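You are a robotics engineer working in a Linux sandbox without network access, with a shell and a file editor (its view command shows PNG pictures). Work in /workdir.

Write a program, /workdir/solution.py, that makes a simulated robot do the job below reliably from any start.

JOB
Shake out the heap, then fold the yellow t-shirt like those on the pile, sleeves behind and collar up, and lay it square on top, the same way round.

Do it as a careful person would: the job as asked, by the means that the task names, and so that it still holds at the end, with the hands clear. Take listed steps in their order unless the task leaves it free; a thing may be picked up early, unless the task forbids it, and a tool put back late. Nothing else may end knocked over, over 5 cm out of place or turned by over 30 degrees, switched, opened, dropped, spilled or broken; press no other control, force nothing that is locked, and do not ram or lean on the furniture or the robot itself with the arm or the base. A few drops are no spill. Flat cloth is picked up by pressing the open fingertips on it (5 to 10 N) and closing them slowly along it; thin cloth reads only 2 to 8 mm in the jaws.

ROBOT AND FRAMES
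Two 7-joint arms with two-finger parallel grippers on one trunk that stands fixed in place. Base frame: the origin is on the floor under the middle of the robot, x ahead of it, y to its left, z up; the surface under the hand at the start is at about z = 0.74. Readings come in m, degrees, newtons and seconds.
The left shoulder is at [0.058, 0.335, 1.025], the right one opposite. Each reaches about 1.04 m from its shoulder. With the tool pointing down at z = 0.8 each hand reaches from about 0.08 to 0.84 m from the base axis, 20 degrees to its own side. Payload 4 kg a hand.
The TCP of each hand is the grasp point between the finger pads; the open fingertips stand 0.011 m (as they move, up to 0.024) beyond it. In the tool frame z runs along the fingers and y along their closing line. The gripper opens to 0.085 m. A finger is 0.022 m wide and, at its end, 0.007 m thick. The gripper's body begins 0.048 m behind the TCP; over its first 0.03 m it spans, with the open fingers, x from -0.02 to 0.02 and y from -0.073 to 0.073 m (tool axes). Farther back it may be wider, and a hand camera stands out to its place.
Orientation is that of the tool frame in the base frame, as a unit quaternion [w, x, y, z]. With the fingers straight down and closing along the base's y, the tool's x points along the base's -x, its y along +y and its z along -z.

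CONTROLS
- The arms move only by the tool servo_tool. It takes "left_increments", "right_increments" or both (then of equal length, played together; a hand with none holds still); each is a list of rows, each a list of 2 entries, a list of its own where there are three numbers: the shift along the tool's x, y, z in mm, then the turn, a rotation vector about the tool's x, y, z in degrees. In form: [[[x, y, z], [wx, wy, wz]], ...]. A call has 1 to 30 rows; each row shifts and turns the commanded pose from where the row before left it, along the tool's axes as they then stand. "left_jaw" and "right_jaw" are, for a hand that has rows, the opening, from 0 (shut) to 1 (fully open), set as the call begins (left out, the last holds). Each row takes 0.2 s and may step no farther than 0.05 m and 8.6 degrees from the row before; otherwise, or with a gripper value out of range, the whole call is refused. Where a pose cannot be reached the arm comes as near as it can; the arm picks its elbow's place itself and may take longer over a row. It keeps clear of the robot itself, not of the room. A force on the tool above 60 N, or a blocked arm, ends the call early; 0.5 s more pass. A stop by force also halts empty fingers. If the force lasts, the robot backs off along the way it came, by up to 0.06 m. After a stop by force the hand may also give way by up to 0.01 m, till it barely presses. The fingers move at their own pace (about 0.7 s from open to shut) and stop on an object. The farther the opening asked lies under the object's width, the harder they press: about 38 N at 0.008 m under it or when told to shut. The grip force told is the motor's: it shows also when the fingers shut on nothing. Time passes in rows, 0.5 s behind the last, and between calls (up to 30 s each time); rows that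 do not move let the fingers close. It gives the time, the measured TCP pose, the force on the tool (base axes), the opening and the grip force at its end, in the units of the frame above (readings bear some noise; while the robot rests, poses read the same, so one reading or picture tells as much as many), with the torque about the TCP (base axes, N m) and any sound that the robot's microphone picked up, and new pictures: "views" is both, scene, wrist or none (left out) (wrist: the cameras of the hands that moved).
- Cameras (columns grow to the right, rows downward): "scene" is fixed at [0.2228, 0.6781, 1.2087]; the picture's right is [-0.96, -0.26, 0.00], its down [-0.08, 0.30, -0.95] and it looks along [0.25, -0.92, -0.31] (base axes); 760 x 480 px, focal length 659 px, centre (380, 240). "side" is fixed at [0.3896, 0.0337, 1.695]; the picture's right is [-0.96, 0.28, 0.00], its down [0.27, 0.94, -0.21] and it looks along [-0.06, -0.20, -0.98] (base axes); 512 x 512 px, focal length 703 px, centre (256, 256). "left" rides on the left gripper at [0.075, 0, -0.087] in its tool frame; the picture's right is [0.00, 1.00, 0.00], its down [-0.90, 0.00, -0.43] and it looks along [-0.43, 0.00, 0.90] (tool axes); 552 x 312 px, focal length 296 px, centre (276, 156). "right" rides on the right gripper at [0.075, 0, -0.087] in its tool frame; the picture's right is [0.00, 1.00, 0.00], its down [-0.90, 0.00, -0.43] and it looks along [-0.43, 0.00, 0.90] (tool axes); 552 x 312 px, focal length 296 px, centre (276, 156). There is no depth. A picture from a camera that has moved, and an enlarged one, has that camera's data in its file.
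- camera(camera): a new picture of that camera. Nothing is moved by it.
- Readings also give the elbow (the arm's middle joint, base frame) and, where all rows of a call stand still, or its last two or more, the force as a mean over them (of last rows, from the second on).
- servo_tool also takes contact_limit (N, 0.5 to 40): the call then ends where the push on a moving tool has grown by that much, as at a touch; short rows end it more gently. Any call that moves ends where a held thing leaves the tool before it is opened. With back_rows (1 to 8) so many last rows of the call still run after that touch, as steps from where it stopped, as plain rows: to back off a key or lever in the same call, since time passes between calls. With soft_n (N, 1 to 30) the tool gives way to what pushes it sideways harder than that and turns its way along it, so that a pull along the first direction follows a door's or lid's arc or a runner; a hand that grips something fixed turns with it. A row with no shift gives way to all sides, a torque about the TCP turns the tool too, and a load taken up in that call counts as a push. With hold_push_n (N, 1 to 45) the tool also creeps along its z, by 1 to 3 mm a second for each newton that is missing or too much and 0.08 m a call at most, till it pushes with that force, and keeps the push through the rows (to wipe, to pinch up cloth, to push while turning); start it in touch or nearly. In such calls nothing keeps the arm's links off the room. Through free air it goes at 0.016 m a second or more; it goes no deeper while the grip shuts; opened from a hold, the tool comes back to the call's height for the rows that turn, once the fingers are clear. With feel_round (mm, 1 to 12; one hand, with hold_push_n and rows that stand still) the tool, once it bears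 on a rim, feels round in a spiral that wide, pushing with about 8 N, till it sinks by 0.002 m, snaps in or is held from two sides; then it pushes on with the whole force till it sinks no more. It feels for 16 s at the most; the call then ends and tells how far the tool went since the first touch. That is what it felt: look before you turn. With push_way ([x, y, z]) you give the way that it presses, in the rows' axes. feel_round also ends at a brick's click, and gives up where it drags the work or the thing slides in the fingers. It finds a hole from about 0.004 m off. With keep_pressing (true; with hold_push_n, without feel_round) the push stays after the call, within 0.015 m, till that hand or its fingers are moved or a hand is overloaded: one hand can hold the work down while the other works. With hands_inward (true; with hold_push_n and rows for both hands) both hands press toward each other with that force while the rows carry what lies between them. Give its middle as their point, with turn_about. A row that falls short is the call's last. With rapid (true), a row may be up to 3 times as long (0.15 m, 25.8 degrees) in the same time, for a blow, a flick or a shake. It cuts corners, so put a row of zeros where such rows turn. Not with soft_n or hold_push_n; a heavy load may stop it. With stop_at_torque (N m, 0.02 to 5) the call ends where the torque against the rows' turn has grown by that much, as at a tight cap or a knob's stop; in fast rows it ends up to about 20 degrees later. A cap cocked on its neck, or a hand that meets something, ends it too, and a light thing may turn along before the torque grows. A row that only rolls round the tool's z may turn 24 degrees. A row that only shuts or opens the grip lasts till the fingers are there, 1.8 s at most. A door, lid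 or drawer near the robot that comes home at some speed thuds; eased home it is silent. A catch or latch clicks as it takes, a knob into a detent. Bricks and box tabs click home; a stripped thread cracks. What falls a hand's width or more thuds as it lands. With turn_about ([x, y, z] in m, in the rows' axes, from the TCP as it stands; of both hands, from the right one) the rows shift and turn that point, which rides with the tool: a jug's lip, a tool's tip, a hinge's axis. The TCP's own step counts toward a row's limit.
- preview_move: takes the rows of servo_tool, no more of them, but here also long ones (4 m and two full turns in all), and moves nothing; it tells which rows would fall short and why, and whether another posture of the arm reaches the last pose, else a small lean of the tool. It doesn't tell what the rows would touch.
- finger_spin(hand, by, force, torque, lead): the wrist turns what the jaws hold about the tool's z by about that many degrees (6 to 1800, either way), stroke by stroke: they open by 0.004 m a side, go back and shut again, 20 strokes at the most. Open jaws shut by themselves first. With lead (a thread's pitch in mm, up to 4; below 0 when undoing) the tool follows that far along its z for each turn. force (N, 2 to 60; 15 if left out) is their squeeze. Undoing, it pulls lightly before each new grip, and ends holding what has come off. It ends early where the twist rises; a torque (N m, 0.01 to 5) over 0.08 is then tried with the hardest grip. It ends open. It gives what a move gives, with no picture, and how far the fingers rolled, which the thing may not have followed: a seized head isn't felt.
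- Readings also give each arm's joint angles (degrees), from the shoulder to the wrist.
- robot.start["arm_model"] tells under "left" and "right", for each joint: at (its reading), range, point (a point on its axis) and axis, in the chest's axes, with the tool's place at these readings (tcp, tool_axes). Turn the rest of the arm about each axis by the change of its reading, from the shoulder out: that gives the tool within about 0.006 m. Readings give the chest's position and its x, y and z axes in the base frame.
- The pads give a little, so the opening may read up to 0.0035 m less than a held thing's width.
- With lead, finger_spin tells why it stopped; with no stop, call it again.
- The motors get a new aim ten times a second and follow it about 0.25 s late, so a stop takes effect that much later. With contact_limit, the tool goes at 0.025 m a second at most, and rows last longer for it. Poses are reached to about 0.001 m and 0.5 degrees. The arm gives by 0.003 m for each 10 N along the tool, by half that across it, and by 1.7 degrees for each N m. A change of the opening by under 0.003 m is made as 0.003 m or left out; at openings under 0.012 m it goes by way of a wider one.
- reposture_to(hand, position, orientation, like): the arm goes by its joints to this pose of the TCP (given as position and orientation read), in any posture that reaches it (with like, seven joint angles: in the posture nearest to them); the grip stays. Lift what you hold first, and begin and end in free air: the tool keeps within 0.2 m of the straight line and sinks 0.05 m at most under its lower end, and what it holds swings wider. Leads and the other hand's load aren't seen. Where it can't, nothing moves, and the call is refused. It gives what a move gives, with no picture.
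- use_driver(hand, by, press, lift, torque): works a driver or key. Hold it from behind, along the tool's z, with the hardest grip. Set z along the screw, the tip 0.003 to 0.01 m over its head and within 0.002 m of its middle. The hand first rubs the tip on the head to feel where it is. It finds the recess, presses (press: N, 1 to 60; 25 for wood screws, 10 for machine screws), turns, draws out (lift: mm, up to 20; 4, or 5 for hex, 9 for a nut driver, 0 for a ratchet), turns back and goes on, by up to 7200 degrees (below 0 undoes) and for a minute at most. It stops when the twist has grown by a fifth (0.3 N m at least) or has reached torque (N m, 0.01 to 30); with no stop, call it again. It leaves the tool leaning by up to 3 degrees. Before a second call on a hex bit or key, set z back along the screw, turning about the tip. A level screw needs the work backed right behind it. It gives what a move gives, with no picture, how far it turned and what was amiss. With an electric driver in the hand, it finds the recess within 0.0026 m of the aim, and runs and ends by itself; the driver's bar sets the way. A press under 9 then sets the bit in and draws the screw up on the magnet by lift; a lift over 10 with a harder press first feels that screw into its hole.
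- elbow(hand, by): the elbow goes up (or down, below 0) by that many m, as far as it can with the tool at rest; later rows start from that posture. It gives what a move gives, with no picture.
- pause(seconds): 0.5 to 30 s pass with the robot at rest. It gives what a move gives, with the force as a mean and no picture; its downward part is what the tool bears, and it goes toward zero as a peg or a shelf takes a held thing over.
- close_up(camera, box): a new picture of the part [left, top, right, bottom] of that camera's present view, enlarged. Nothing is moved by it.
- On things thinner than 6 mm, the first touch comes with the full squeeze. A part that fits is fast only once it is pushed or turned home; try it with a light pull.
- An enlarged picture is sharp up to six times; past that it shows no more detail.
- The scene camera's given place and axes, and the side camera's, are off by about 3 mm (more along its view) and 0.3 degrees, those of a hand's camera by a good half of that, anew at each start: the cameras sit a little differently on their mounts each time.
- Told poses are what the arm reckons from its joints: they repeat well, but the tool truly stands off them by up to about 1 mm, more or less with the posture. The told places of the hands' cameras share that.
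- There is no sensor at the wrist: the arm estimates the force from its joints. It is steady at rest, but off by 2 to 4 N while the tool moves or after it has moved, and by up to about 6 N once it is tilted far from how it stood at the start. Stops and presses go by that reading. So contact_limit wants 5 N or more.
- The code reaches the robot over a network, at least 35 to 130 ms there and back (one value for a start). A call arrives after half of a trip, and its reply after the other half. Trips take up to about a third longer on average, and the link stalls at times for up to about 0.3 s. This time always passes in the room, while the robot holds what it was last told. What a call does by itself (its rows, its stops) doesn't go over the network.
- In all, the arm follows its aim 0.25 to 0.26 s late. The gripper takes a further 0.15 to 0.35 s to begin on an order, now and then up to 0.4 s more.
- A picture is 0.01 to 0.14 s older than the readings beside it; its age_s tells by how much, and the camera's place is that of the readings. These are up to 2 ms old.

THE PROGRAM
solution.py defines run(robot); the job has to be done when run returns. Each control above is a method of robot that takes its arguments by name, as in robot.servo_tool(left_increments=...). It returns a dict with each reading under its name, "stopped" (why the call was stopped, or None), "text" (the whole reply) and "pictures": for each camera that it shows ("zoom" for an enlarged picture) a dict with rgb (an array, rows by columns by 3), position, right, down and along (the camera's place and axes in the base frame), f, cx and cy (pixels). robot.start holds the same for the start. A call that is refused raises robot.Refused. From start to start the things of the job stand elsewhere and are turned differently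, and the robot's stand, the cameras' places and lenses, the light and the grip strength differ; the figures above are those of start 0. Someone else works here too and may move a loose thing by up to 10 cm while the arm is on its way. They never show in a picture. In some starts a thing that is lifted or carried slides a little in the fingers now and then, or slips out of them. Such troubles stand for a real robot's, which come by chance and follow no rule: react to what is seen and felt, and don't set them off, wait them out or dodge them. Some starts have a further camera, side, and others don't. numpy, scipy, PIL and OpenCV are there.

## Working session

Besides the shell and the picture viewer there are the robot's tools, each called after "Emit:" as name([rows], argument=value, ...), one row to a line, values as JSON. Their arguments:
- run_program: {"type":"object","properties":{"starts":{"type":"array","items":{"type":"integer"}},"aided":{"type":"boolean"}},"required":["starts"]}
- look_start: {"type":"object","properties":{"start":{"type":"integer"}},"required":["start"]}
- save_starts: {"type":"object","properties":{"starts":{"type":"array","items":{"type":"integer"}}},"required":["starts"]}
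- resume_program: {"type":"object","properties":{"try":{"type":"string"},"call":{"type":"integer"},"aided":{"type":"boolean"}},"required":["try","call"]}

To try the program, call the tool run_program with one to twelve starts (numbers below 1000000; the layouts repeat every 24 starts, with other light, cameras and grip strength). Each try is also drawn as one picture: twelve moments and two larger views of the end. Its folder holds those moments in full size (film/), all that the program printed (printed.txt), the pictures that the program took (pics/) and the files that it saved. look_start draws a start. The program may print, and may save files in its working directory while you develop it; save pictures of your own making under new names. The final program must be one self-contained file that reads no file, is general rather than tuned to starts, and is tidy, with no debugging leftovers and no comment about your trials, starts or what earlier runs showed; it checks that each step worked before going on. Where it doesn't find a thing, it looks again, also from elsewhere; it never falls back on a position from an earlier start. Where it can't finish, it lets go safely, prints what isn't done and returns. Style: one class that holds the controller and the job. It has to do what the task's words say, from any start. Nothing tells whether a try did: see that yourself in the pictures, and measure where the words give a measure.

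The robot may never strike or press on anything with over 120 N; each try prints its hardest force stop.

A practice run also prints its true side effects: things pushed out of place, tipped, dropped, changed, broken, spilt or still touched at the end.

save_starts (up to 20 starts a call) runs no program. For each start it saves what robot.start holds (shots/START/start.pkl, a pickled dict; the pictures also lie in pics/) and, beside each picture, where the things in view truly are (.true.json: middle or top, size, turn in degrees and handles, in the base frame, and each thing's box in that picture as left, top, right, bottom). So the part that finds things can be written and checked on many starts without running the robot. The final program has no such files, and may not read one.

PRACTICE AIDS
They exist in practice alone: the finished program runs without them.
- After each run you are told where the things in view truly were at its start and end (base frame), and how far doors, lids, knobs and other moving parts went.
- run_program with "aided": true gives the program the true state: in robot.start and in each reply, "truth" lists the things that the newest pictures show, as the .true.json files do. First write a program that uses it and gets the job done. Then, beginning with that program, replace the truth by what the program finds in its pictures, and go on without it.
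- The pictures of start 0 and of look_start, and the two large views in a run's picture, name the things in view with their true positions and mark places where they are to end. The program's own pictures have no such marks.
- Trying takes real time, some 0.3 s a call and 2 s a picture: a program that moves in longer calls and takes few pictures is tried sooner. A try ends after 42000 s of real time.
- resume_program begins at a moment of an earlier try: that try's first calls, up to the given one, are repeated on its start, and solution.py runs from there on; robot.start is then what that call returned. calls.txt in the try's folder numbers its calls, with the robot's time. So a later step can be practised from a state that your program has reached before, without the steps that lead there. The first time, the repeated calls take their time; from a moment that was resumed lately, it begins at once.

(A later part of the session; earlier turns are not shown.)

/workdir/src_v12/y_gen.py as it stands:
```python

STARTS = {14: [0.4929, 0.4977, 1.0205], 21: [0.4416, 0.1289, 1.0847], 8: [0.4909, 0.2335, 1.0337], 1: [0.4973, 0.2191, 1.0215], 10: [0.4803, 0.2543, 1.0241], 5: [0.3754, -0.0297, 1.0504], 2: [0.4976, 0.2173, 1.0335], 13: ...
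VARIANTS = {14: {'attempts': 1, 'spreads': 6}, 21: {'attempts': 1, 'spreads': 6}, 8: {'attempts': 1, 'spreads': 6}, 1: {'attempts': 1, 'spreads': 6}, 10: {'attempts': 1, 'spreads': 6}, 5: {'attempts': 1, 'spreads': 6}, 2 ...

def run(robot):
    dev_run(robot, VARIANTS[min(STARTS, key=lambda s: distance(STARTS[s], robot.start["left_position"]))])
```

```bash
cd /workdir; cat src/d_job.py
```

```text
    # ------------------------------------------------------------------ shaking out

    def choose_places(self):
        """Choose the sideways middle of the free room, and the handiest places in it to lay the shirt for folding."""
        pile = self.pile.corners()[:, 1]
        rooms = (pile.max() + 0.275, self.left_end - 0.26), (self.right_end + 0.26, pile.min() - 0.275)
        low, high = max(rooms, key=lambda room: room[1] - room[0])
        self.work_y = float(np.clip(0.0, low, high)) if low < high else (low + high) / 2

        hem, neck, half = -SHIRT_LENGTH / 2, SHIRT_LENGTH / 2, SHIRT_WIDTH / 2
        flank = [*np.linspace((hem, half), (0.03, half), 5), (0.03, 0.19), (neck - 0.07, 0.2), (neck, 0.06), (neck + 0.02, 0.05)]
        rim = np.array([(along, side * aside) for along, aside in flank for side in (1, -1)])
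        both, sides = np.array([[1, 1], [1, -1]]), np.array([[hem + 0.018, half - 0.013], [neck - ARMHOLE, half + 0.015]])
        moves = [       # weight; prices of being out of reach and of an awkward pinch; points, goals and closing way in the shirt's axes
            (0.3, 100, 0, both * (hem, half - 0.015), both * (hem, half - 0.015), (0, 1)),
            *((1, 5, 1, sides * side, sides * side * (1, 0.4), (0, 1)) for side in both),
            (0.5, 5, 1, both * (neck - 0.04, 0.068), both * (hem + 0.12, 0.068), (1, 0))]

        def cost(place):
            points = place.points(rim)
            gaps = np.r_[points.min(0) - (self.near + 0.02, self.right_end + 0.02), (self.far - 0.08, self.left_end - 0.02) - points.max(0),
                         self.pile.outside(points).min() - 0.055]
            efforts = [weight * min(effort(dict(zip(hands, place.points(grips)))) for hands in (HANDS, HANDS[::-1])) for weight, _, _, grips, *_ in moves]
            return 1000 * np.maximum(-gaps, 0).sum() + 15 * max(0.025 - gaps[-1], 0) + sum(efforts)

        def handicap(place, price, stance_price, grips, goals, closing):
            closing = place.point(*closing) - place.middle
            plan = self.share_out(place.points(grips), closing, place.points(goals))
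            if not plan:
                return price
            stances = [self.level_stance(*grip, closing) for grip in plan.points.items()]
            return min(price, stance_price * sum(abs(line - heading(closing)) / 30 + (np.linalg.norm(tilt) / MOST_LEAN) ** 4 for line, tilt in stances))

        offers = []
        for turn in range(135, 226, 5):
            places = [Rectangle(np.array([self.near + x, self.work_y + y]), direction(turn), SHIRT_LENGTH, SHIRT_WIDTH)
                      for x in np.arange(0.225, 0.29, 0.015) for y in np.arange(-0.1, 0.11, 0.02)]
            prices = [(cost(place) + sum(handicap(place, *move[1:]) for move in moves), place) for place in sorted(places, key=cost)[:8]]
            offers.append(min(prices, key=lambda offer: offer[0]))
        offers.sort(key=lambda offer: offer[0])
        self.flat_places = [place for price, place in offers if price < offers[0][0] + 3]

    @staticmethod
    def pair(middle, turn, span):
        """Two points for the hands, their line turned so far from lying crosswise."""
        return {hand: middle + SIDE[hand] * span / 2 * direction(90 + turn) for hand in HANDS}

    def swing(self, points, middle, turn, heights):
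        """A course that carries two points to another middle and turn without changing their span."""
        start, first, span = (points[LEFT] + points[RIGHT]) / 2, bearing(points), distance(*points.values())
        return [(self.pair(start + (middle - start) * share, first + (turn - first) * share, span), np.interp(share, (0, 1), heights))
                for share in np.linspace(0, 1, 2 + int(abs(turn - first) / 25))]

    def spread(self, view, corners, closing, goals, start, hang):
        """Lift the shirt by two corners, draw it taut, shake it and trail it out from start until the corners lie at their goals.

        Returns where the corners are laid, or None if the arms cannot take it on.
        """
        plan = self.share_out(corners, closing, goals)
        if not plan:
            return None
        points = self.pinch(plan, SPREAD_BITE, MAP[view["shirt"]].mean(0))
        turn, end = bearing(plan.goals), np.mean(goals, axis=0)
        way, shaking, high = unit(end - start), np.array([min(self.near + 0.28, 0.6), self.work_y]), hang + 0.13
        self.lead(self.swing(points, shaking, turn, (0.17, high)), 0.07)
        span = self.stretch(max(distance(*goals), distance(*corners)))
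        self.lead([(self.pair(shaking, turn, span), high)])
        self.shake()
        self.lead([(self.pair(start, turn, span), hang + 0.03), (self.pair(end - 0.09 * way, turn, span), 0.07)], 0.06)
        self.lead([(self.pair(end - 0.03 * way, turn, span), 0.025), (self.pair(end, turn, span), 0.01)], 0.03)
        self.let_go()
        return list(self.pair(end, turn, span).values())

    @staticmethod
    def shows_front(view):
        return area(view["blue"]) > 0.0025

    def has_room(self, place):
        """Whether the shirt fits on the table beside the pile in a place."""
        rim = place._replace(width=place.width + 0.06).corners()
        rim = np.concatenate(np.linspace(rim, np.roll(rim, 1, axis=0), 8))
        return self.pile.outside(rim).min() > 0.04 and self.right_end < rim[:, 1].min() and rim[:, 1].max() < self.left_end

    def spread_by_hem(self, view, shirt):
        """Take the hem's corners and lay the shirt on its front: in a place for folding, or crosswise if that is too far a turn.

        Returns whether the arms could.
        """
        near_hem = view["shirt"] & (shirt.local(MAP)[0] < 0.05 - shirt.length / 2)
        corners = [tip(near_hem, unit(side * across(shirt.up) - shirt.up), 0.006) + shirt.up * 0.008 - side * across(shirt.up) * 0.012
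                   for side in ((-1, 1) if self.shows_front(view) else (1, -1))]
        crosswise = [Rectangle(np.array([self.near + 0.24, self.work_y + y]), direction(turn), SHIRT_LENGTH, SHIRT_WIDTH)
                     for turn in (-100, 100, -85, 85) for y in np.sign(turn) * np.arange(0, 0.25, 0.06)]
        for place in [*self.flat_places, *filter(self.has_room, crosswise)]:
            goals = [place.point(-place.length / 2, side * (place.width - 0.035) / 2) for side in (1, -1)]
            if self.spread(view, corners, corners[0] - corners[1], goals, place.point(place.length / 2 + 0.04, 0), place.length - 0.01):
                return True
        return False

    def free_corners(self, view):
        """The corners of the outline that the fingers can get at, each as (point to pinch, outward direction, sharpness)."""
        return [(point - 0.017 * way, way, sharpness) for point, way, sharpness in self.find_corners(view["shirt"])
                if self.pile.outside(point) > 0.035 and self.near + 0.005 < point[0] < self.far - 0.06]

    def spread_by_corners(self, view, shirt, held):
        """Take the sleeves, or else the two corners that lie farthest apart, but not those held last. Returns where they are laid, or None."""
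        pairs = sorted(itertools.combinations(self.free_corners(view), 2),
                       key=lambda pair: -distance(pair[0][0] + 0.017 * pair[0][1], pair[1][0] + 0.017 * pair[1][1]) - pair[0][2] - pair[1][2])
        pairs = [(first[0], second[0]) for first, second in pairs[:6]]
        if shirt:
            upper = view["shirt"] & (shirt.local(MAP)[0] > 0)
            pairs.insert(0, [tip(upper, unit(side * across(shirt.up) + 0.3 * shirt.up), 0.03) for side in (1, -1)])
        goals = list(self.pair(np.array([self.near + 0.065, self.work_y]), 0, SLEEVE_SPAN + 0.02).values())
        start = np.array([min(self.far - 0.08, 0.86), self.work_y])
        for pair in pairs:
            first, second = sorted(pair, key=lambda point: -point[1])
            if distance(first, second) < 0.12 or held and all(min(distance(point, other) for other in held) < 0.06 for point in pair):
                continue
            for corners in ((first, second), (second, first)):
                if laid := self.spread(view, corners, across(first - second), goals, start, 0.3):
                    return laid
        return None

    def toss_by_corner(self, view):
        middle = MAP[view["shirt"]].mean(0)
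        corners = sorted(self.free_corners(view), key=lambda corner: -distance(corner[0], middle))[:3] or [(middle, direction(0), 0)]
        self.toss(*corners[self.chance.integers(len(corners))][:2], middle)

    def toss(self, point, way, middle, floor=0.0):
        """Pinch the shirt with one hand along a plane vector, lift it, shake it and trail it out across the free room."""
        side = -1.0 if point[1] > middle[1] else 1.0
        start, end = (np.array([self.near + 0.22, self.work_y + side * y]) for y in (-0.2, 0.22))
        plan = self.share_out([point], way, [end])
        if not plan:
            raise Setback("the shirt is out of reach")
        (hand, point), = self.pinch(plan, SPREAD_BITE, middle, floor + 0.004 + 0.25 * floor).items()
        self.travel({OTHER[hand]: [self.park_pose(OTHER[hand], self.work_y - 0.2 * SIDE[hand])]}, 0.1)
        self.lead([({hand: point}, 0.2 + 3 * floor), ({hand: (start + end) / 2}, 0.56)], 0.07)
        self.shake()
        self.lead([({hand: start}, 0.5), ({hand: end - [0, 0.04 * side]}, 0.08)], 0.06)
        self.lead([({hand: end}, 0.012)])
        self.let_go()

    def lies_ready(self, view, shirt):
        """Whether the shirt lies on its front in a place for folding, with body, shoulders and collar spread out to their full size."""
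        if self.shows_front(view) or all(shirt.up @ place.up < 0.95 or distance(shirt.middle, place.middle) > 0.06 for place in self.flat_places):
            return False
        along, aside = shirt.local(outline(view["shirt"]))
        below_top = shirt.length / 2 - along
        flanks, shoulders = aside[(along > 0.025 - shirt.length / 2) & (below_top > 0.2)], aside[abs(below_top - 0.06) < 0.004]
        tips_along, tips_aside = shirt.local(self.find_collar(view, shirt))
        return (abs(shirt.length - SHIRT_LENGTH) < 0.022 and abs(abs(flanks) - shirt.width / 2).max() < 0.02
                and min(shoulders.max(), -shoulders.min()) > 0.115 and tips_along.min() > shirt.length / 2 - 0.015
                and abs(tips_aside.mean()) < 0.025 and abs(np.ptp(tips_aside) - COLLAR_WIDTH) < 0.025)

    def shake_out(self):
        """Shake the shirt and spread it until it lies ready for folding. Returns its view and its rectangle, from mid-hem to mid-collar."""
        held, repeats = None, 0
        for spreads in itertools.count():
            view = self.look()
            shirt = self.find_hem(view)
            if shirt and self.lies_ready(view, shirt):
                hem = shirt.point(-shirt.length / 2, 0)
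                up = unit(self.find_collar(view, shirt).mean(0) - hem)
                shirt = shirt._replace(middle=hem + up * shirt.length / 2, up=up)
                along, aside = shirt.local(MAP[view["shirt"]])
                return view, shirt._replace(middle=shirt.point(0, aside[abs(along) < 0.02].mean() / 2))
            if spreads == MOST_SPREADS:
                raise Setback("the shirt does not come to lie flat")
            try:
                if shirt and repeats < 3 and self.spread_by_hem(view, shirt):
                    held, repeats = None, repeats + 1
                    continue
                held, repeats = self.spread_by_corners(view, shirt, held), 0
                if not held:
                    self.toss_by_corner(view)
            except Setback as setback:
                print("Shaking out anew:", setback)
                self.put_down()

    # ------------------------------------------------------------------ folding

    def turn_over(self, choices, crease, way, bite, heights, stroke=0.0, draw=0.0, most_lean=90):
        """Pinch the cloth, draw it so far back and lay it along a way over a crease, given by two points on it.

        Of the choices, each a list of one or two points, the first that the arms can take on is pinched.
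        """
        normal = across(crease[1] - crease[0])

        def goal(point):
            beyond = (crease[0] - point) @ normal / (way @ normal)
            return point + way * (max(2 * beyond - bite / 2, beyond + bite / 2) - draw)

        for points in choices:
            plan = self.share_out(points, way, [goal(point) + stroke * way for point in points])
            if plan and (len(points) == 1 or max(map(np.linalg.norm, plan.tilts.values())) < most_lean):
                break
        else:
            raise Setback("the fold is out of reach")
        held = self.pinch(plan, bite, np.mean(list(plan.goals.values()), axis=0) + 0.1 * way, heights[0])
        starts = {hand: point - draw * way for hand, point in held.items()}
        ends = {hand: goal(point) + 0.002 * unit(point - np.mean(list(held.values()), axis=0)) for hand, point in held.items()}
        if draw:
            self.lead([(held, 0.045), (starts, 0.045)], 0.025)
        self.swing_over(starts, ends, heights)
        self.let_go(stroke * way, 0.018 if stroke else bite)

    def swing_over(self, starts, ends, heights):
        """Lead the hands through half a circle, from the first of two heights to the second."""
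        radius = {hand: distance(starts[hand], ends[hand]) / 2 for hand in starts}
        self.lead([({hand: starts[hand] + (ends[hand] - starts[hand]) * (1 - np.cos(np.pi * share)) / 2 for hand in starts},
                    {hand: np.interp(share, (0, 1), heights) + 0.95 * radius[hand] * np.sin(np.pi * share) for hand in starts})
                   for share in np.linspace(0, 1, 7 + int(max(radius.values()) / 0.025))[1:]])

    def fold_side(self, view, shirt, side):
        """Fold one side onto the back by the sleeve and the hem's corner, then whatever still sticks out beyond the pile's width."""
        half = self.pile.width / 2
        crease = np.array([(shirt.length / 2 - ARMHOLE, half + ARMHOLE_ALLOWANCE), (0.018 - shirt.length / 2, half + HEM_ALLOWANCE)]) * (1, side)
        for folds in itertools.count():
            outward = side * across(shirt.up)
            if ((MAP[view["shirt"]] - shirt.middle) @ outward).max() < half + MOST_EXCESS:
                return view, shirt
            if folds == 4:
                raise Setback("a side does not stay folded")
            points = [point for point in side_grips(view["shirt"], shirt, side) if (point - shirt.middle) @ outward > half + MOST_EXCESS]
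            points = points or [tip(view["shirt"], outward, 0.006) - outward * (SIDE_BITE / 2 - 0.002)]
            high, low = shirt.points(crease)
            try:
                self.turn_over([points, points[:1]], (high, low), -side * across(unit(high - low)), SIDE_BITE, (0.004, 0.012),
                               stroke=SIDE_STROKE, most_lean=MOST_LEAN)
            except Setback as setback:
                print("Looking at the side anew:", setback)
                self.let_go()
            before, view = view, self.look()
            shirt = self.follow(shirt, before["shirt"], view["shirt"], lambda along, aside: side * aside < 0.06)

    def best_draw(self, strip):
        """How far to draw a shirt with folded sides along by its shoulders, so that both of its ends are easy to reach."""
        def price(draw):
            place = strip._replace(middle=strip.point(draw, 0))
            shoulders, crease, hem = (place.points(np.array([(at, 0.08), (at, -0.08)])) for at in (strip.length / 2 - 0.04, 0, 0.04 - strip.length / 2))
            if shoulders[:, 0].min() < 0.27 or crease[:, 0].min() < self.near + 0.05 or self.pile.outside(np.r_[shoulders, crease]).min() < 0.08:
                return np.inf
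            return 4 * draw + sum(weight * min(effort(dict(zip(hands, end))) for hands in (HANDS, HANDS[::-1])) for weight, end in ((1, shoulders), (2, crease), (1, hem)))

        return min(np.arange(0, MOST_DRAW + 0.001, 0.02), key=price)

    def fold_in_half(self, view, shirt):
        """Lay the shoulders over onto the hem, so that the front comes on top; the crease slants with the collar, along the knit."""
        strip = fit_rectangle(view["shirt"], shirt.up)
        if abs(strip.width - self.pile.width) > 0.03 or abs(strip.length - shirt.length) > 0.03:
            raise Setback("the sides are not folded to the pile's width")
        depth = SHOULDER_INSET + HALF_BITE / 2
        choices = strip.points(shoulder_grips(view["shirt"], strip, depth)), [strip.point(end_of(view["shirt"], strip, 0) - depth, 0)]
        left, right = self.find_collar(view, strip)
        slant = np.clip((left - right) @ strip.up / COLLAR_WIDTH, -0.11, 0.11) + KNIT_SKEW
        crease = [strip.point(strip.length * (0.5 - UPPER_SHARE) + slant * aside, aside) for aside in (0.1, -0.1)]
        self.turn_over(choices, crease, -strip.up, HALF_BITE, (0.008, 0.02), draw=self.best_draw(strip))
        return -strip.up

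    # ------------------------------------------------------------------ stacking

    def find_packet(self, up):
        """The folded shirt on the table, as a rectangle from its crease up; up is roughly the way to its collar."""
        view = self.look()
        packet = fit_rectangle(view["shirt"], up)
        if (area(view["blue"]) < 0.002 or packet.up @ up < 0.95 or abs(packet.length - self.pile.length) > 0.04
                or abs(packet.width - self.pile.width) > 0.035 or packet.outside(outline(view["shirt"])).max() > 0.035):
            raise Setback("the shirt is not folded like those on the pile")
        along, aside = packet.local(outline(view["shirt"]))
        edge = (abs(aside) < packet.width / 2 - 0.015) & (along < 0)
        slant, offset = np.polyfit(aside[edge], along[edge], 1)
        up = unit(packet.up - slant * across(packet.up))
        length = self.pile.length + 0.008
        packet = Rectangle(packet.point(offset, 0) + up * length / 2, up, length, packet.width)
        along, aside = packet.local(outline(view["shirt"]))
        flanks = [np.median(aside[(abs(along + 0.045) < 0.035) & (side * aside > 0)]) for side in (1, -1)]
        return packet._replace(middle=packet.point(0, np.mean(flanks)), width=np.ptp(flanks))

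    def carry(self, packet):
        """Lift the folded shirt by the ends of its crease, so that it hangs smooth, and lay it on the pile, collar first."""
        along, level = (CREASE_BITE - packet.length) / 2, self.pile_top - TABLE_Z
        grips = np.array([(along, side * (packet.width / 2 - CREASE_INSET)) for side in (1, -1)])
        plan = self.share_out(packet.points(grips), packet.up, self.pile.points(grips))
        if not plan:
            raise Setback("the pile is out of reach")
        points = self.pinch(plan, CREASE_BITE, packet.point(1, 0), 0.01, ALL_LAYERS)

        def over_pile(short):
            return {hand: self.pile.point(*packet.local(point + short * packet.up)) for hand, point in points.items()}

        hang = packet.length / 2 - along
        high, start = hang + level + 0.045, over_pile(hang + DRAG)
        lifted = {hand: point - along * packet.up for hand, point in points.items()}
        self.lead([(lifted, high)])
        self.lead(self.swing(lifted, np.mean(list(start.values()), axis=0), bearing(start), (high, high)))
        self.lead([(start, level + hang + 0.01), (over_pile(0.03), level + 0.055), (over_pile(0), level + 0.032), (over_pile(0), level + 0.018)], 0.025)
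        self.let_go(opening=CREASE_BITE - 0.004)

    def lies_square(self):
        """Whether the shirt on top of the pile is smooth and shows its print like the one below, with nothing hanging over."""
        picture = self.picture_over(self.pile.middle)
        try:
            sun, up, waves = self.find_print(picture, self.pile_top + 0.025)
        except Setback:
            return False
        pile_sun, pile_up, pile_waves = self.pile_print
        view = self.classify(picture, self.pile_top + 0.01)
        cloth = blobs(morph(view["yellow"], cv2.MORPH_OPEN, 0.002), 0)[0]
        along, aside = self.pile.local(MAP[cloth])
        return (abs((sun - pile_sun) @ self.pile.up) < 0.025 and abs((sun - pile_sun) @ across(self.pile.up)) < 0.016
                and up @ pile_up > np.cos(np.radians(10)) and waves > 0.7 * pile_waves and self.pile.outside(MAP[cloth]).max() < 0.018
                and np.ptp(along) < self.pile.length + 0.032 and np.ptp(aside) < self.pile.width + 0.028 and self.is_smooth(view, self.pile))

    def stack(self, up):
        """Lay the folded shirt on the pile; up is roughly the way to its collar."""
        self.look_at_pile()
        self.carry(self.find_packet(up))
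        if not self.lies_square():
            raise Setback("the shirt does not lie neatly on the pile")

    def clear_pile(self):
        """Take the shirt off the pile if it has come to lie there, and measure the pile anew if it is in full view."""
        try:
            self.look()
        except Setback:
            self.toss(self.pile.point(0.02, 0), self.pile.up, self.pile.point(-0.05, 0), self.pile_top - TABLE_Z)
        with contextlib.suppress(Setback):
            self.look_at_pile()
            self.choose_places()

    # ------------------------------------------------------------------ the job

    def work(self):
        self.survey()
        for attempt in range(1, ATTEMPTS + 1):
            try:
                if attempt > 1:
                    self.clear_pile()
                view, shirt = self.shake_out()
                for side in (1, -1):
                    view, shirt = self.fold_side(view, shirt, side)
                self.stack(self.fold_in_half(view, shirt))
                return
            except (Setback, ValueError, self.robot.Refused) as setback:
                print(f"Attempt {attempt} did not come off:", setback)
                self.put_down()
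        raise GiveUp("the shirt does not lie neatly folded on the pile")
```

```bash
cd /workdir; cat src/z_dev.py; cat src/y_gen.py gen.py mk.sh; cat mm.py; nproc; free -g
```

```text
import time, builtins
class Dev(Folder):
    V = {}
    def __init__(self, robot):
        self.t0 = time.time(); self.k = 0; self.truths = {}; self.view = None
        self.logf = open("log.txt", "w")
        self.reading = robot.start
        outer = self
        globals()["print"] = lambda *a: outer.log("PRINT", *a)
        class Spy:
            start = robot.start; Refused = robot.Refused; n = 0
            def __getattr__(s, name):
                def call(**kw):
                    r = getattr(robot, name)(**kw); s.n += 1
                    for t in r.get("truth") or []: outer.truths[t["name"]] = t
                    odd = {k: str(v)[:60] for k, v in r.items() if not k.startswith(("left_", "right_", "chest", "left joints", "right joints", "stopped in")) and k not in ("text", "clock", "pictures", "truth", "stops so far") and v is not None and "times" not in k}
                    if "clock" in r:
                        f = lambda v, n=3: " ".join(f"{x:.{n}f}" for x in v)
                        outer.log(f"#{s.n} {name} rows={len(kw.get('left_increments') or kw.get('right_increments') or [])}", {k: v for k, v in kw.items() if "incr" not in k and "jaw" not in k and k not in ("position", "orientation", "like")}, *[f"| {h[0]} {f(r[h+'_position'],4)} E {f(r[h+'_elbow'],2) if h+'_elbow' in r else ''} F {f(r[h+'_contact_force'],1)} w {r[h+'_width']*1000:.1f}" for h in HANDS if h + "_increments" in kw or name == "elbow"], ("ODD " + str(odd)) if odd else "", clock=r["clock"])
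                    return r
                return call
        super().__init__(Spy())
    def log(self, *a, clock=None):
        builtins.print(f"[{time.time()-self.t0:5.0f} {clock or self.reading.get('clock', 0):5.1f}]", *a, file=self.logf, flush=True)
    def note(self, *a):
        self.log("NOTE", *[f"R({x.middle.round(3)} {heading(x.up):.1f} L{x.length:.3f} W{x.width:.3f})" if isinstance(x, Rectangle) else np.round(x, 3) if isinstance(x, (np.ndarray, float)) else x for x in a])
    def choose_places(self):
        self.flat_places = None; super().choose_places()
        self.flat_places.sort(key=lambda p: -np.sign(heading(p.up)) * self.V.get("prefer", 0))
        self.note(self.near, self.far, self.right_end, self.left_end, self.pile, self.pile_top, self.work_y, self.flat_places[0], [round(heading(p.up)) for p in self.flat_places])
    def is_smooth(self, view, packet):
        along, aside = packet.local(MAP)
        chest = morph(view["yellow"], cv2.MORPH_ERODE, 0.006) & (along > 0.01) & (along < packet.length / 2) & (abs(aside) < 0.06)
        self.note("smooth", float((cv2.morphologyEx(view["light"], cv2.MORPH_BLACKHAT, disc(0.012))[chest] > 0.25).mean()))
        return super().is_smooth(view, packet)
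    def best_draw(self, strip):
        d = super().best_draw(strip); self.note("draw", d); return d
    def clear_pile(self):
        self.note("clear_pile"); super().clear_pile(); self.note("cleared")
    def dump(self, off):
        view = self.look(); mid = MAP[view["shirt"]].mean(0); end = self.pile.point(*off)
        (hand, point), = self.pinch(self.share_out([mid], direction(0), [end]), 0.05, mid + 0.01).items()
        self.lead([({hand: point}, 0.45), ({hand: end}, 0.45), ({hand: end}, 0.1)], 0.06); self.let_go(opening=0.05); self.snap("dump")
        raise Setback("dumped")
    def look_at_pile(self):
        super().look_at_pile(); self.note("pile", self.pile, "call", self.robot.n)
    def look(self):
        self.view = super().look(); self.show("look"); return self.view
    def find_hem(self, view):
        shirt = super().find_hem(view); self.note("hem", shirt)
        if self.V.pop("toss_first", 0):
            self.toss_by_corner(view); view.update(self.look()); return self.find_hem(view)
        return shirt
    def shake_out(self):
        if self.V.get("dump"): self.dump(self.V.pop("dump"))
        r = super().shake_out(); self.note("flat", r[1], "call", self.robot.n)
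        if self.V.get("stop"): raise GiveUp("stopped")
        return r
    def fold_side(self, *a):
        r = super().fold_side(*a); self.note("side", r[1], "strip", fit_rectangle(r[0]["shirt"], r[1].up), "call", self.robot.n); return r
    def find_packet(self, up):
        try: p = super().find_packet(up)
        finally: self.note("packet fit", fit_rectangle(self.view["shirt"], up), area(self.view["blue"]))
        self.note("packet", p); return p
    def snap(self, name):
        try:
            r = self.robot.camera(camera="scene"); self.j = getattr(self, "j", 0) + 1
            cv2.imwrite(f"c{self.j}_{name}.jpg", r["pictures"]["scene"]["rgb"][..., ::-1])
        except Exception as e: self.log("snap failed", e)
    def lead(self, *a):
        import sys
        super().lead(*a)
        if sys._getframe(1).f_code.co_name == "carry":
            self.leads = getattr(self, "leads", 0) + 1
            n, hands = self.V.get("slip", (0, ()))
            if n == self.leads:
                self.V["stop"] = 1; self.stand(hands, 3, dict.fromkeys(hands, 0.03)); self.stand(hands, 3, dict.fromkeys(hands, 0.0)); self.snap("slip"); self.check_hold()
    def stretch(self, *a):
        s = super().stretch(*a); self.note("span", s); return s
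    def plan_grips(self, points, closing, goals):
        try:
            r = super().plan_grips(points, closing, goals); self.planned = (closing,); return r
        except Setback as e:
            if self.flat_places: self.log("NOPLAN", e, {h[0]: (points[h].round(2).tolist(), goals[h].round(2).tolist()) for h in points})
            raise
    def pinch(self, plan, *a, **k):
        points, closing = plan.points, self.planned[0]
        self.log("PINCH", {h[0]: (points[h].round(3).tolist(), round(float((plan.twist[h] + 90 + bearing(points) - heading(closing) + 90) % 180 - 90)), round(float(np.linalg.norm(plan.tilts[h])))) for h in points})
        self.show("look", points.values(), again=True)
        r = super().pinch(plan, *a, **k)
        self.note("held", [self.reading[h + "_width"] for h in r], "RETRY" * any(distance(r[h], points[h]) > 1e-4 for h in r), [round(distance(r[h], points[h]) / .011) for h in r].__repr__().replace("[", "(").replace("]", ")"))
        return r
    def show(self, name, points=(), again=False):
        self.k += not again; view = self.view
        img = cv2.resize(view["image"][..., ::-1], None, fx=2, fy=2, interpolation=cv2.INTER_CUBIC)
        px = lambda p: tuple((cell_of(p[:2])[::-1] * 2 + 0.5).round().astype(int).tolist())
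        cs, _ = cv2.findContours(view["shirt"].astype(np.uint8), cv2.RETR_LIST, cv2.CHAIN_APPROX_NONE)
        cv2.drawContours(img, [c * 2 for c in cs], -1, (255, 0, 255), 1)
        for p in points: cv2.circle(img, px(p), 6, (0, 0, 255), 2)
        t = self.truths.get("yellow t-shirt")
        if t:
            for p, s in zip(t["own_corners"] + [t["neck"]], "HhSsN"): cv2.putText(img, s, px(np.array(p) + [-0.006, 0.006, 0]), 0, 0.6, (255, 255, 0), 2)
            if not again: self.log("TRUTH", self.k, {k: v for k, v in t.items() if k not in ("name", "corners")})
        c = (cell_of(MAP[view["shirt"]].min(0) / 2 + MAP[view["shirt"]].max(0) / 2)[::-1] * 2).tolist()
        if not again: np.savez_compressed(f"s{self.k:02d}.npz", shirt=view["shirt"], blue=view["blue"], light=(view.get("light", view["shirt"]) * morph(view["shirt"], cv2.MORPH_DILATE, 0.01)).astype(np.float16))
        cv2.imwrite(f"s{self.k:02d}.png", cv2.getRectSubPix(img, (540, 540), tuple(c)))
    def lies_square(self):
        ok = super().lies_square(); self.V['carried'] = 1
        picture = self.reading["pictures"][LEFT if self.pile.middle[1] > 0.1 else RIGHT]
        try:
            sun, up, waves = self.find_print(picture, self.pile_top + 0.025)
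            cloth = blobs(morph(self.classify(picture, self.pile_top + 0.01)["yellow"], cv2.MORPH_OPEN, 0.002), 0)[0]
            self.note("square", ok, "sun", np.array(self.pile.local(sun)) - self.pile.local(self.pile_print[0]), "turn", heading(up) - heading(self.pile_print[1]), "waves", waves / self.pile_print[2], "over", self.pile.outside(MAP[cloth]).max())
        except Setback: self.note("square: no print")
        self.is_smooth(self.classify(picture, self.pile_top + 0.01), self.pile)
        np.savez_compressed(f"endpic{self.k+1}.npz", pile=np.r_[self.pile.middle, self.pile.up, self.pile.length, self.pile.width, self.pile_top], prnt=np.r_[self.pile_print[0], self.pile_print[1], self.pile_print[2]], **{k: v for k, v in picture.items() if k in ("rgb", "position", "right", "down", "along", "f", "cx", "cy")})
        self.log("TRUTH end", self.truths.get("yellow t-shirt"))
        pic = self.enlarge(LEFT if self.pile.middle[1] > 0.1 else RIGHT, picture, self.pile._replace(length=0.26, width=0.26).corners(), self.pile_top)
        a, b = np.meshgrid(np.arange(.15, -.15, -.3 / 540), np.arange(.15, -.15, -.3 / 540), indexing="ij")
        o = np.dstack([self.pile.point(a[..., None], b[..., None]), np.full(a.shape, self.pile_top + 0.015)]) - pic["position"]; d = o @ pic["along"]
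        im = cv2.remap(pic["rgb"][..., ::-1].copy(), (pic["cx"] + pic["f"] * (o @ pic["right"]) / d - .5).astype("f"), (pic["cy"] + pic["f"] * (o @ pic["down"]) / d - .5).astype("f"), cv2.INTER_CUBIC)
        np.savez_compressed(f's{self.k+1:02d}_end.npz', im=im); cv2.rectangle(im, (108, 90), (432, 450), (0, 255, 0), 1)
        self.k += 1; cv2.imwrite(f"s{self.k:02d}_end.png", im)
        if not ok and self.V.get("short"): self.V["stop"] = 1
        return ok

def dev_run(robot, V):
    d = Dev(robot); d.V = dict(V); d.note("variant", V)
    globals().update({k: v for k, v in V.items() if k.isupper()})
    try:
        d.work()
    except Exception:
        import traceback
        d.log(traceback.format_exc()); builtins.print(traceback.format_exc()[-80:])

STARTS = {206: [0.5029, 0.46, 1.0352], 208: [0.4253, 0.1746, 1.0756], 219: [0.5201, 0.1576, 1.0288], 220: [0.4294, 0.1651, 1.1069], 223: [0.4803, 0.2548, 1.0441], 204: [0.4111, 0.206, 1.0927], 211: [0.479, 0.2588, 1.0617], 214: [0.497, 0.2207, 1.0351], 216: [0.5156, 0.1726, 1.0045], 222: [0.5196, 0.1566, 1.0207], 207: [0.4854, 0.2449, 1.0483], 212: [0.4908, 0.2349, 1.031]}
VARIANTS = {206: {'ATTEMPTS': 2, 'short': 1}, 208: {'ATTEMPTS': 2, 'short': 1}, 219: {'ATTEMPTS': 2, 'short': 1}, 220: {'ATTEMPTS': 2, 'short': 1}, 223: {'ATTEMPTS': 2, 'short': 1}, 204: {'ATTEMPTS': 2, 'short': 1}, 211: {'ATTEMPTS': 2, 'short': 1}, 214: {'ATTEMPTS': 2, 'short': 1}, 216: {'ATTEMPTS': 2, 'short': 1, 'dump': (0, 0)}, 222: {'ATTEMPTS': 2, 'short': 1, 'dump': (0.0, 0.1)}, 207: {'ATTEMPTS': 2, 'short': 1, 'slip': (2, ('left', 'right'))}, 212: {'ATTEMPTS': 2, 'short': 1, 'slip': (2, ('right',))}}

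def run(robot):
    dev_run(robot, VARIANTS[min(STARTS, key=lambda s: distance(STARTS[s], robot.start["left_position"]))])
import pickle
def gen(VS):
    st={s:pickle.load(open(f'shots/{s}/start.pkl','rb'))['left_position'] for s in VS}
    open('src/y_gen.py','w').write(f'''
STARTS = {st}
VARIANTS = {VS}

def run(robot):
    dev_run(robot, VARIANTS[min(STARTS, key=lambda s: distance(STARTS[s], robot.start["left_position"]))])
''')
cd /workdir; cat src/a_head.py src/b_motion.py src/c_vision.py src/d_job.py src/z_dev.py ${1:-src/y_run.py} > solution.py; python3 -m py_compile solution.py; date
"""montage of dev pictures: mm.py PX pattern cols run...   (cols 0: one row a run)"""
import sys, glob, cv2, numpy as np, re
px=int(sys.argv[1]); pat=re.compile(sys.argv[2]); cols=int(sys.argv[3]); rows=[]; ims=[]
def crop(f):
    o=cv2.resize(cv2.imread(f),(px,px),interpolation=cv2.INTER_AREA)
    o=np.clip(o*min(2.0,200/np.percentile(o[...,2],97)),0,255).astype(np.uint8)
    cv2.putText(o,f.split('start')[1].replace('/',' ')[:-4],(2,12),0,0.42,(255,255,255),1); return o
for r in sys.argv[4:]:
    row=[crop(f) for f in sorted(glob.glob(f'runs/{r}/s[0-9]*.png')) if pat.search(f.split('/')[-1])]
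    if cols<=0: rows.append(row)
    else: ims+=row
if cols>0: rows=[ims[i:i+cols] for i in range(0,len(ims),cols)]
n=max(map(len,rows)); cv2.imwrite('v/m.png',np.vstack([np.hstack(r+[np.zeros((px,px,3),np.uint8)]*(n-len(r))) for r in rows]))
2
               total        used        free      shared  buff/cache   available
Mem:               3           0           3           0           0           3
Swap:              0           0           0
```

```bash
cd /workdir; for r in 204 222 212; do echo == $r; grep -E "NOTE (hem|span|clear|flat|held)|PRINT|PINCH|NOPLAN" runs/022_start$r/log.txt | grep -v NOPLAN | cut -c1-170 | tail -42; done; python3 mm.py 230 's[0-9]+\.png' 8 022_start222 022_start204
```

```text
== 204
[ 2550 119.5] NOTE held [0.0045, 0.0045]  (0, 0)
[ 2806 132.7] PINCH {'r': ([0.345, 0.216], 0, 0), 'l': ([0.575, 0.384], 0, 0)}
[ 2929 142.6] NOTE held [0.0025, 0.0025]  (0, 0)
[ 3137 152.6] PINCH {'r': ([0.445, 0.025], 0, 0), 'l': ([0.36, 0.117], 0, 0)}
[ 3443 166.5] NOTE held [0.0036, 0.0025]  (0, 0)
[ 3947 187.4] PINCH {'l': ([0.434, 0.183], 0, 0), 'r': ([0.517, 0.09], 0, 0)}
[ 4219 201.0] NOTE held [0.0056, 0.0073]  (0, 0)
[ 4718 217.1] PRINT Attempt 1 did not come off: the shirt does not lie neatly on the pile
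[ 4743 226.2] NOTE clear_pile
[ 4775 235.0] PINCH {'l': ([0.559, -0.252], 0, 15)}
[ 5016 244.8] NOTE held [0.0039]  (0)
[ 5529 268.0] NOTE cleared
[ 5562 278.3] NOTE hem None
[ 5562 278.3] PINCH {'l': ([0.467, 0.368], 0, 0), 'r': ([0.461, 0.081], 0, 0)}
[ 5858 290.1] NOTE held [0.0048, 0.0059]  (0, 0)
[ 6000 295.8] NOTE span 0.352
[ 6335 310.9] NOTE hem None
[ 6335 310.9] PINCH {'l': ([0.415, 0.27], 0, 0), 'r': ([0.33, -0.049], 0, 0)}
[ 6608 322.9] NOTE held [0.0039, 0.0045]  (0, 0)
[ 6732 327.5] NOTE span 0.364
[ 7046 343.1] NOTE hem None
[ 7046 343.1] PINCH {'l': ([0.401, 0.298], 0, 0), 'r': ([0.319, -0.05], 0, 0)}
[ 7284 355.1] NOTE held [0.0045, 0.0036]  (0, 0)
[ 7426 361.2] NOTE span 0.465
[ 7745 375.8] NOTE hem None
[ 7745 375.8] PINCH {'l': ([0.31, 0.374], 0, 12), 'r': ([0.335, 0.05], 0, 0)}
[ 7957 388.1] NOTE held [0.0036, 0.0048]  (0, 0)
[ 8104 395.2] NOTE span 0.432
[ 8431 410.1] NOTE hem None
[ 8431 410.1] PINCH {'l': ([0.361, 0.202], 0, 0), 'r': ([0.324, -0.117], 0, 0)}
[ 8968 423.1] NOTE held [0.0036, 0.0059]  (0, 0)
[ 9245 429.4] NOTE span 0.42
[ 9569 445.6] NOTE hem None
[ 9569 445.6] PINCH {'l': ([0.434, 0.237], 0, 0), 'r': ([0.314, -0.128], 0, 0)}
[ 9859 458.9] NOTE held [0.0036, 0.0048]  (0, 0)
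[ 9960 464.0] NOTE span 0.465
[10146 479.6] NOTE hem None
[10146 479.6] PINCH {'l': ([0.412, 0.278], 0, 0), 'r': ([0.29, -0.072], 0, 0)}
[10345 495.2] NOTE held [0.0025, 0.0031]  (0, 0)
[10479 501.2] NOTE span 0.438
[10691 516.4] NOTE hem None
[10691 516.4] PRINT Attempt 2 did not come off: the shirt does not come to lie flat
== 222
[  122  34.0] PINCH {'r': ([0.504, 0.024], 0, 0)}
[  712  46.2] NOTE held [0.007]  (0)
[ 1035  53.6] PRINT Attempt 1 did not come off: dumped
[ 1088  61.9] NOTE clear_pile
[ 1122  71.4] PINCH {'r': ([0.48, -0.296], 0, 0)}
[ 1419  82.1] NOTE held [0.003]  (0)
[ 1906 103.9] NOTE cleared
[ 1935 113.1] NOTE hem None
[ 1935 113.1] PINCH {'l': ([0.424, 0.309], 0, 0), 'r': ([0.441, 0.022], 0, 0)}
[ 2251 126.0] NOTE held [0.0033, 0.0041]  (0, 0)
[ 2453 132.6] NOTE span 0.402
[ 2781 147.3] NOTE hem None
[ 2781 147.3] PINCH {'l': ([0.259, 0.256], 0, 9), 'r': ([0.513, 0.217], 0, 3)}
[ 3019 161.6] NOTE held [0.0022, 0.0033]  (0, 0)
[ 3183 168.6] NOTE span 0.362
[ 3471 184.5] NOTE hem None
[ 3471 184.5] PINCH {'l': ([0.607, 0.094], 0, 0), 'r': ([0.278, -0.094], 0, 0)}
[ 3749 199.0] NOTE held [0.0041, 0.0041]  (0, 0)
[ 3931 204.1] NOTE span 0.429
[ 4282 219.4] NOTE hem R([0.384 0.076] 174.2 L0.281 W0.282)
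[ 4282 219.4] PINCH {'r': ([0.496, -0.062], 0, 0), 'l': ([0.521, 0.186], 0, 0)}
[ 4521 233.8] NOTE held [0.0022, 0.0033]  (0, 0)
[ 4600 237.1] NOTE span 0.253
[ 4947 255.6] NOTE hem R([0.466 0.117] -137.3 L0.391 W0.281)
[ 4947 255.6] PINCH {'l': ([0.518, 0.324], 0, 0), 'r': ([0.687, 0.15], 0, 15)}
[ 5140 270.3] NOTE held [0.0037, 0.0022]  (0, 0)
[ 5236 275.1] NOTE span 0.25
[ 5511 292.7] NOTE hem R([0.466 0.031] 93.9 L0.344 W0.263)
[ 5511 292.7] PINCH {'r': ([0.368, -0.142], 0, 0), 'l': ([0.595, -0.117], 0, 0)}
[ 5759 305.8] NOTE held [0.0041, 0.0048]  (0, 0)
[ 5867 310.9] NOTE span 0.23
[ 6139 328.0] NOTE hem R([0.479 0.126] -137.6 L0.344 W0.269)
[ 6139 328.0] PINCH {'l': ([0.336, 0.225], 0, 0), 'r': ([0.525, -0.035], 0, 0)}
[ 6396 340.9] NOTE held [0.0033, 0.0044]  (0, 0)
[ 6529 346.1] NOTE span 0.386
[ 6778 361.1] NOTE hem R([0.387 0.066] -173.3 L0.291 W0.288)
[ 6778 361.1] PRINT Attempt 2 did not come off: the shirt does not come to lie flat
== 212
[  123  34.9] PINCH {'l': ([0.505, 0.061], 0, 0), 'r': ([0.661, -0.04], 0, 0)}
[  506  46.9] NOTE held [0.0048, 0.0028]  (0, 0)
[  899  55.9] NOTE span 0.421
[ 1337  73.5] NOTE hem R([0.419 0.225] 179.3 L0.260 W0.290)
[ 1337  73.5] PINCH {'r': ([0.532, 0.097], 0, 0), 'l': ([0.533, 0.35], 0, 0)}
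[ 1490  83.3] NOTE held [0.0024, 0.0032]  (0, 0)
[ 1581  86.6] NOTE span 0.257
[ 2029 105.8] NOTE hem R([0.519 0.231] -135.5 L0.390 W0.288)
[ 2029 105.8] NOTE flat R([0.521 0.229] -134.2 L0.390 W0.288) call 41
[ 2029 105.8] PINCH {'r': ([0.56, 0.045], 0, 0), 'l': ([0.735, 0.269], 0, 0)}
[ 2180 115.7] NOTE held [0.0036, 0.0028]  (0, 0)
[ 2527 127.2] PINCH {'r': ([0.342, 0.266], 0, 0), 'l': ([0.57, 0.446], 0, 0)}
[ 2686 137.9] NOTE held [0.0036, 0.0032]  (0, 0)
[ 2864 146.8] PINCH {'r': ([0.463, 0.075], 0, 0), 'l': ([0.375, 0.163], 0, 0)}
[ 3136 159.3] NOTE held [0.0032, 0.0028]  (0, 0)
[ 3561 178.1] PINCH {'l': ([0.44, 0.222], 0, 0), 'r': ([0.528, 0.135], 0, 0)}
[ 3768 187.2] NOTE held [0.006, 0.0068]  (0, 0)
[ 4116 196.4] PRINT Attempt 1 did not come off: the cloth is not in the fingers
[ 4558 217.4] NOTE clear_pile
[ 4586 223.5] NOTE cleared
[ 4625 235.6] NOTE hem None
[ 4625 235.6] PINCH {'l': ([0.369, 0.193], 0, 0), 'r': ([0.543, 0.152], 0, 0)}
[ 4856 246.6] NOTE held [0.0044, 0.0044]  (0, 0)
[ 5096 254.8] NOTE span 0.268
[ 5452 273.3] NOTE hem None
[ 5452 273.3] PINCH {'l': ([0.432, 0.357], 0, 0), 'r': ([0.324, 0.044], 0, 0)}
[ 5680 286.6] NOTE held [0.0036, 0.0044]  (0, 0)
[ 5811 291.3] NOTE span 0.361
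[ 6109 309.3] NOTE hem None
[ 6109 309.3] PINCH {'l': ([0.319, 0.337], 0, 3), 'r': ([0.444, 0.023], 0, 0)}
[ 6227 317.5] NOTE held [0.0052, 0.0036]  (0, 0)
[ 6387 322.3] NOTE span 0.371
[ 6773 339.6] NOTE hem None
[ 6773 339.6] PINCH {'l': ([0.595, 0.316], 0, 0), 'r': ([0.324, 0.013], 0, 0)}
[ 7001 354.6] NOTE held [0.0036, 0.0024]  (0, 0)
[ 7110 359.8] NOTE span 0.451
[ 7405 375.0] NOTE hem R([0.446 0.183] -179.3 L0.290 W0.280)
[ 7405 375.0] PINCH {'r': ([0.577, 0.062], 0, 0), 'l': ([0.577, 0.308], 0, 0)}
[ 7610 389.3] NOTE held [0.0036, 0.0028]  (0, 0)
[ 7679 392.5] NOTE span 0.25
[ 7963 411.0] NOTE hem R([0.524 0.219] -134.1 L0.394 W0.288)
[ 7963 411.0] NOTE flat R([0.526 0.218] -132.9 L0.394 W0.288) call 176
```

View /workdir/v/m.png

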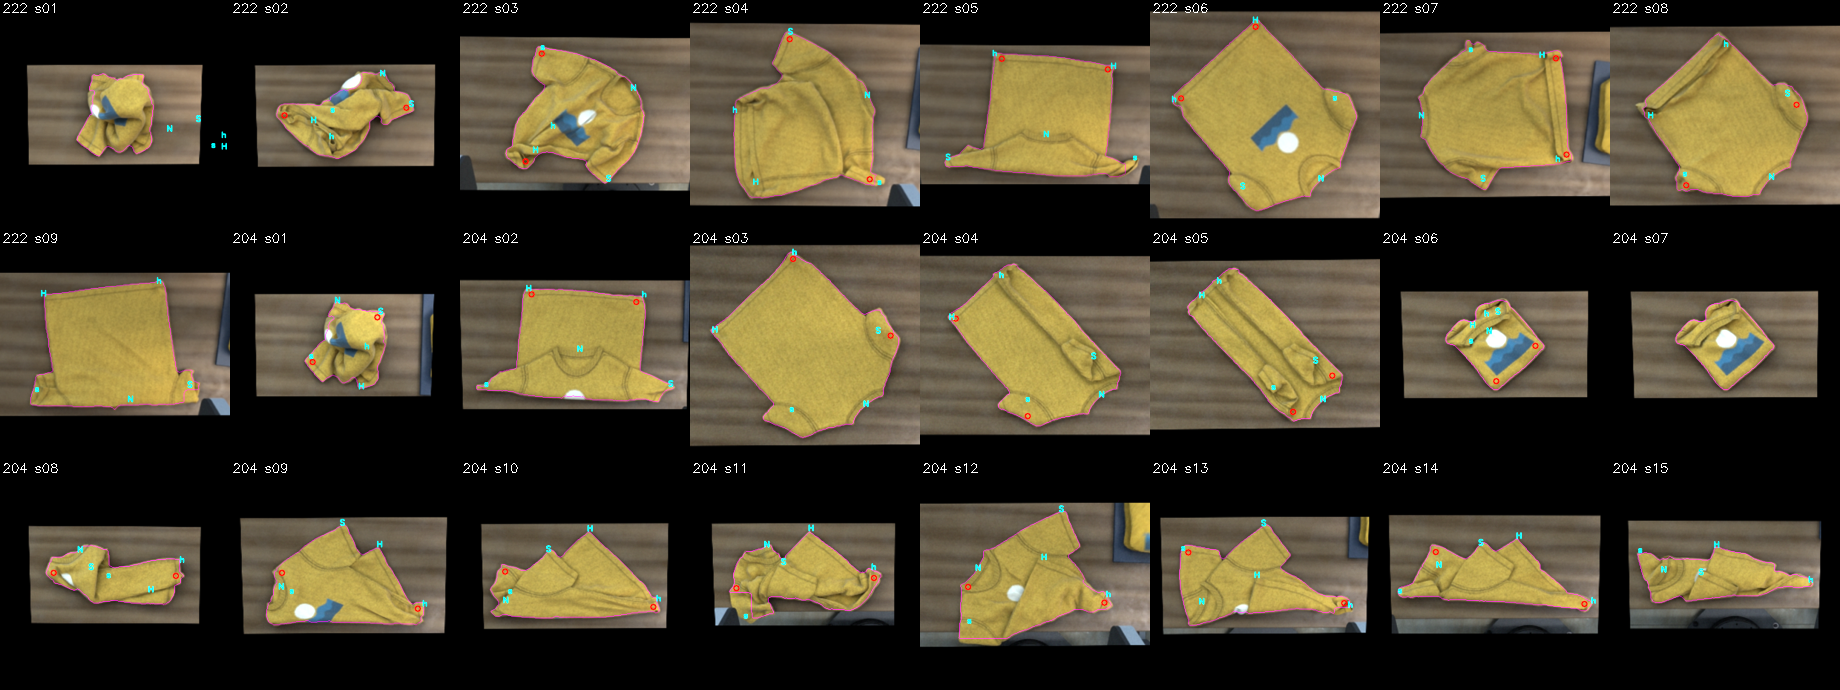

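```bash
cd /workdir; grep -h "NOTE square\|TRUTH end" runs/022_*/log.txt | cut -c1-420; python3 mm.py 200 's[0-9]+\.png' 9 022_start206 022_start216 022_start219 022_start212 022_start207
```

```text
[ 4715 217.1] NOTE square False sun [ 0.011 -0.008] turn 0.508 waves 1.022 over 0.018
[ 4715 217.1] TRUTH end {'name': 'yellow t-shirt', 'centre': [0.526, -0.261, 0.802], 'corners': [[0.442, -0.184, 0.81], [0.438, -0.333, 0.797], [0.622, -0.343, 0.796], [0.618, -0.165, 0.8]], 'top_z': 0.825, 'own_corners': [[0.595, -0.247, 0.797], [0.582, -0.307, 0.805], [0.58, -0.298, 0.804], [0.557, -0.224, 0.807]], 'lies_open': 0.28, 'neck': [0.625, -0.258, 0.79]}
[ 4919 241.6] NOTE square False sun [0.009 0.008] turn 0.641 waves 1.037 over 0.028
[ 4919 241.6] TRUTH end {'name': 'yellow t-shirt', 'centre': [0.653, 0.031, 0.8], 'corners': [[0.536, -0.024, 0.805], [0.683, -0.097, 0.782], [0.77, 0.103, 0.797], [0.621, 0.151, 0.792]], 'top_z': 0.821, 'own_corners': [[0.748, 0.044, 0.8], [0.691, -0.072, 0.797], [0.658, -0.037, 0.799], [0.703, 0.039, 0.793]], 'lies_open': 0.33, 'neck': [0.741, -0.006, 0.791]}
[ 4270 203.7] NOTE square True sun [0.009 0.002] turn 2.07 waves 0.993 over 0.01
[ 4270 203.7] TRUTH end {'name': 'yellow t-shirt', 'centre': [0.544, -0.315, 0.803], 'corners': [[0.45, -0.385, 0.802], [0.625, -0.417, 0.797], [0.643, -0.241, 0.798], [0.484, -0.218, 0.796]], 'top_z': 0.827, 'own_corners': [[0.603, -0.318, 0.799], [0.602, -0.366, 0.798], [0.571, -0.337, 0.798], [0.596, -0.302, 0.808]], 'lies_open': 0.28, 'neck': [0.639, -0.325, 0.79]}
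[ 4912 245.6] NOTE square True sun [0.019 0.006] turn -5.936 waves 1.029 over 0.009
[ 4912 245.6] TRUTH end {'name': 'yellow t-shirt', 'centre': [0.629, -0.224, 0.803], 'corners': [[0.527, -0.276, 0.806], [0.701, -0.327, 0.804], [0.747, -0.164, 0.79], [0.564, -0.123, 0.798]], 'top_z': 0.825, 'own_corners': [[0.687, -0.226, 0.797], [0.669, -0.264, 0.798], [0.667, -0.292, 0.794], [0.681, -0.211, 0.8]], 'lies_open': 0.28, 'neck': [0.722, -0.254, 0.79]}
[ 4978 218.2] NOTE square True sun [0.004 0.011] turn 5.427 waves 1.066 over 0.014
[ 4978 218.2] TRUTH end {'name': 'yellow t-shirt', 'centre': [0.647, -0.294, 0.802], 'corners': [[0.567, -0.212, 0.8], [0.56, -0.369, 0.793], [0.739, -0.365, 0.808], [0.732, -0.195, 0.787]], 'top_z': 0.824, 'own_corners': [[0.716, -0.303, 0.798], [0.695, -0.319, 0.797], [0.691, -0.347, 0.802], [0.698, -0.289, 0.798]], 'lies_open': 0.28, 'neck': [0.744, -0.289, 0.79]}
[ 9496 455.9] NOTE square False sun [ 0.019 -0.004] turn -5.168 waves 1.022 over 0.019
[ 9496 455.9] TRUTH end {'name': 'yellow t-shirt', 'centre': [0.437, -0.275, 0.802], 'corners': [[0.324, -0.312, 0.796], [0.469, -0.399, 0.805], [0.561, -0.23, 0.811], [0.398, -0.161, 0.803]], 'top_z': 0.828, 'own_corners': [[0.508, -0.267, 0.805], [0.482, -0.334, 0.799], [0.46, -0.306, 0.804], [0.484, -0.284, 0.802]], 'lies_open': 0.3, 'neck': [0.516, -0.319, 0.79]}
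[ 4446 210.8] NOTE square False sun [0.003 0.024] turn 0.804 waves 1.08 over 0.016
[ 4447 210.8] TRUTH end {'name': 'yellow t-shirt', 'centre': [0.623, -0.256, 0.802], 'corners': [[0.519, -0.296, 0.815], [0.683, -0.36, 0.81], [0.739, -0.201, 0.788], [0.578, -0.154, 0.804]], 'top_z': 0.825, 'own_corners': [[0.69, -0.289, 0.8], [0.664, -0.303, 0.798], [0.656, -0.313, 0.8], [0.679, -0.255, 0.798]], 'lies_open': 0.27, 'neck': [0.715, -0.28, 0.795]}
[ 4926 207.8] NOTE square True sun [0.019 0.011] turn 4.949 waves 1.033 over 0.014
[ 4926 207.8] TRUTH end {'name': 'yellow t-shirt', 'centre': [0.562, -0.264, 0.802], 'corners': [[0.47, -0.332, 0.805], [0.65, -0.363, 0.802], [0.648, -0.167, 0.779], [0.484, -0.174, 0.797]], 'top_z': 0.825, 'own_corners': [[0.619, -0.263, 0.8], [0.61, -0.291, 0.799], [0.627, -0.315, 0.792], [0.601, -0.244, 0.798]], 'lies_open': 0.29, 'neck': [0.661, -0.265, 0.79]}
[ 4879 225.8] NOTE square True sun [0.011 0.002] turn 0.702 waves 1.036 over 0.008
[ 4880 225.8] TRUTH end {'name': 'yellow t-shirt', 'centre': [0.583, -0.197, 0.802], 'corners': [[0.483, -0.25, 0.81], [0.65, -0.308, 0.8], [0.691, -0.13, 0.789], [0.525, -0.101, 0.813]], 'top_z': 0.823, 'own_corners': [[0.651, -0.195, 0.798], [0.624, -0.222, 0.801], [0.624, -0.238, 0.798], [0.624, -0.174, 0.797]], 'lies_open': 0.28, 'neck': [0.678, -0.221, 0.79]}
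```

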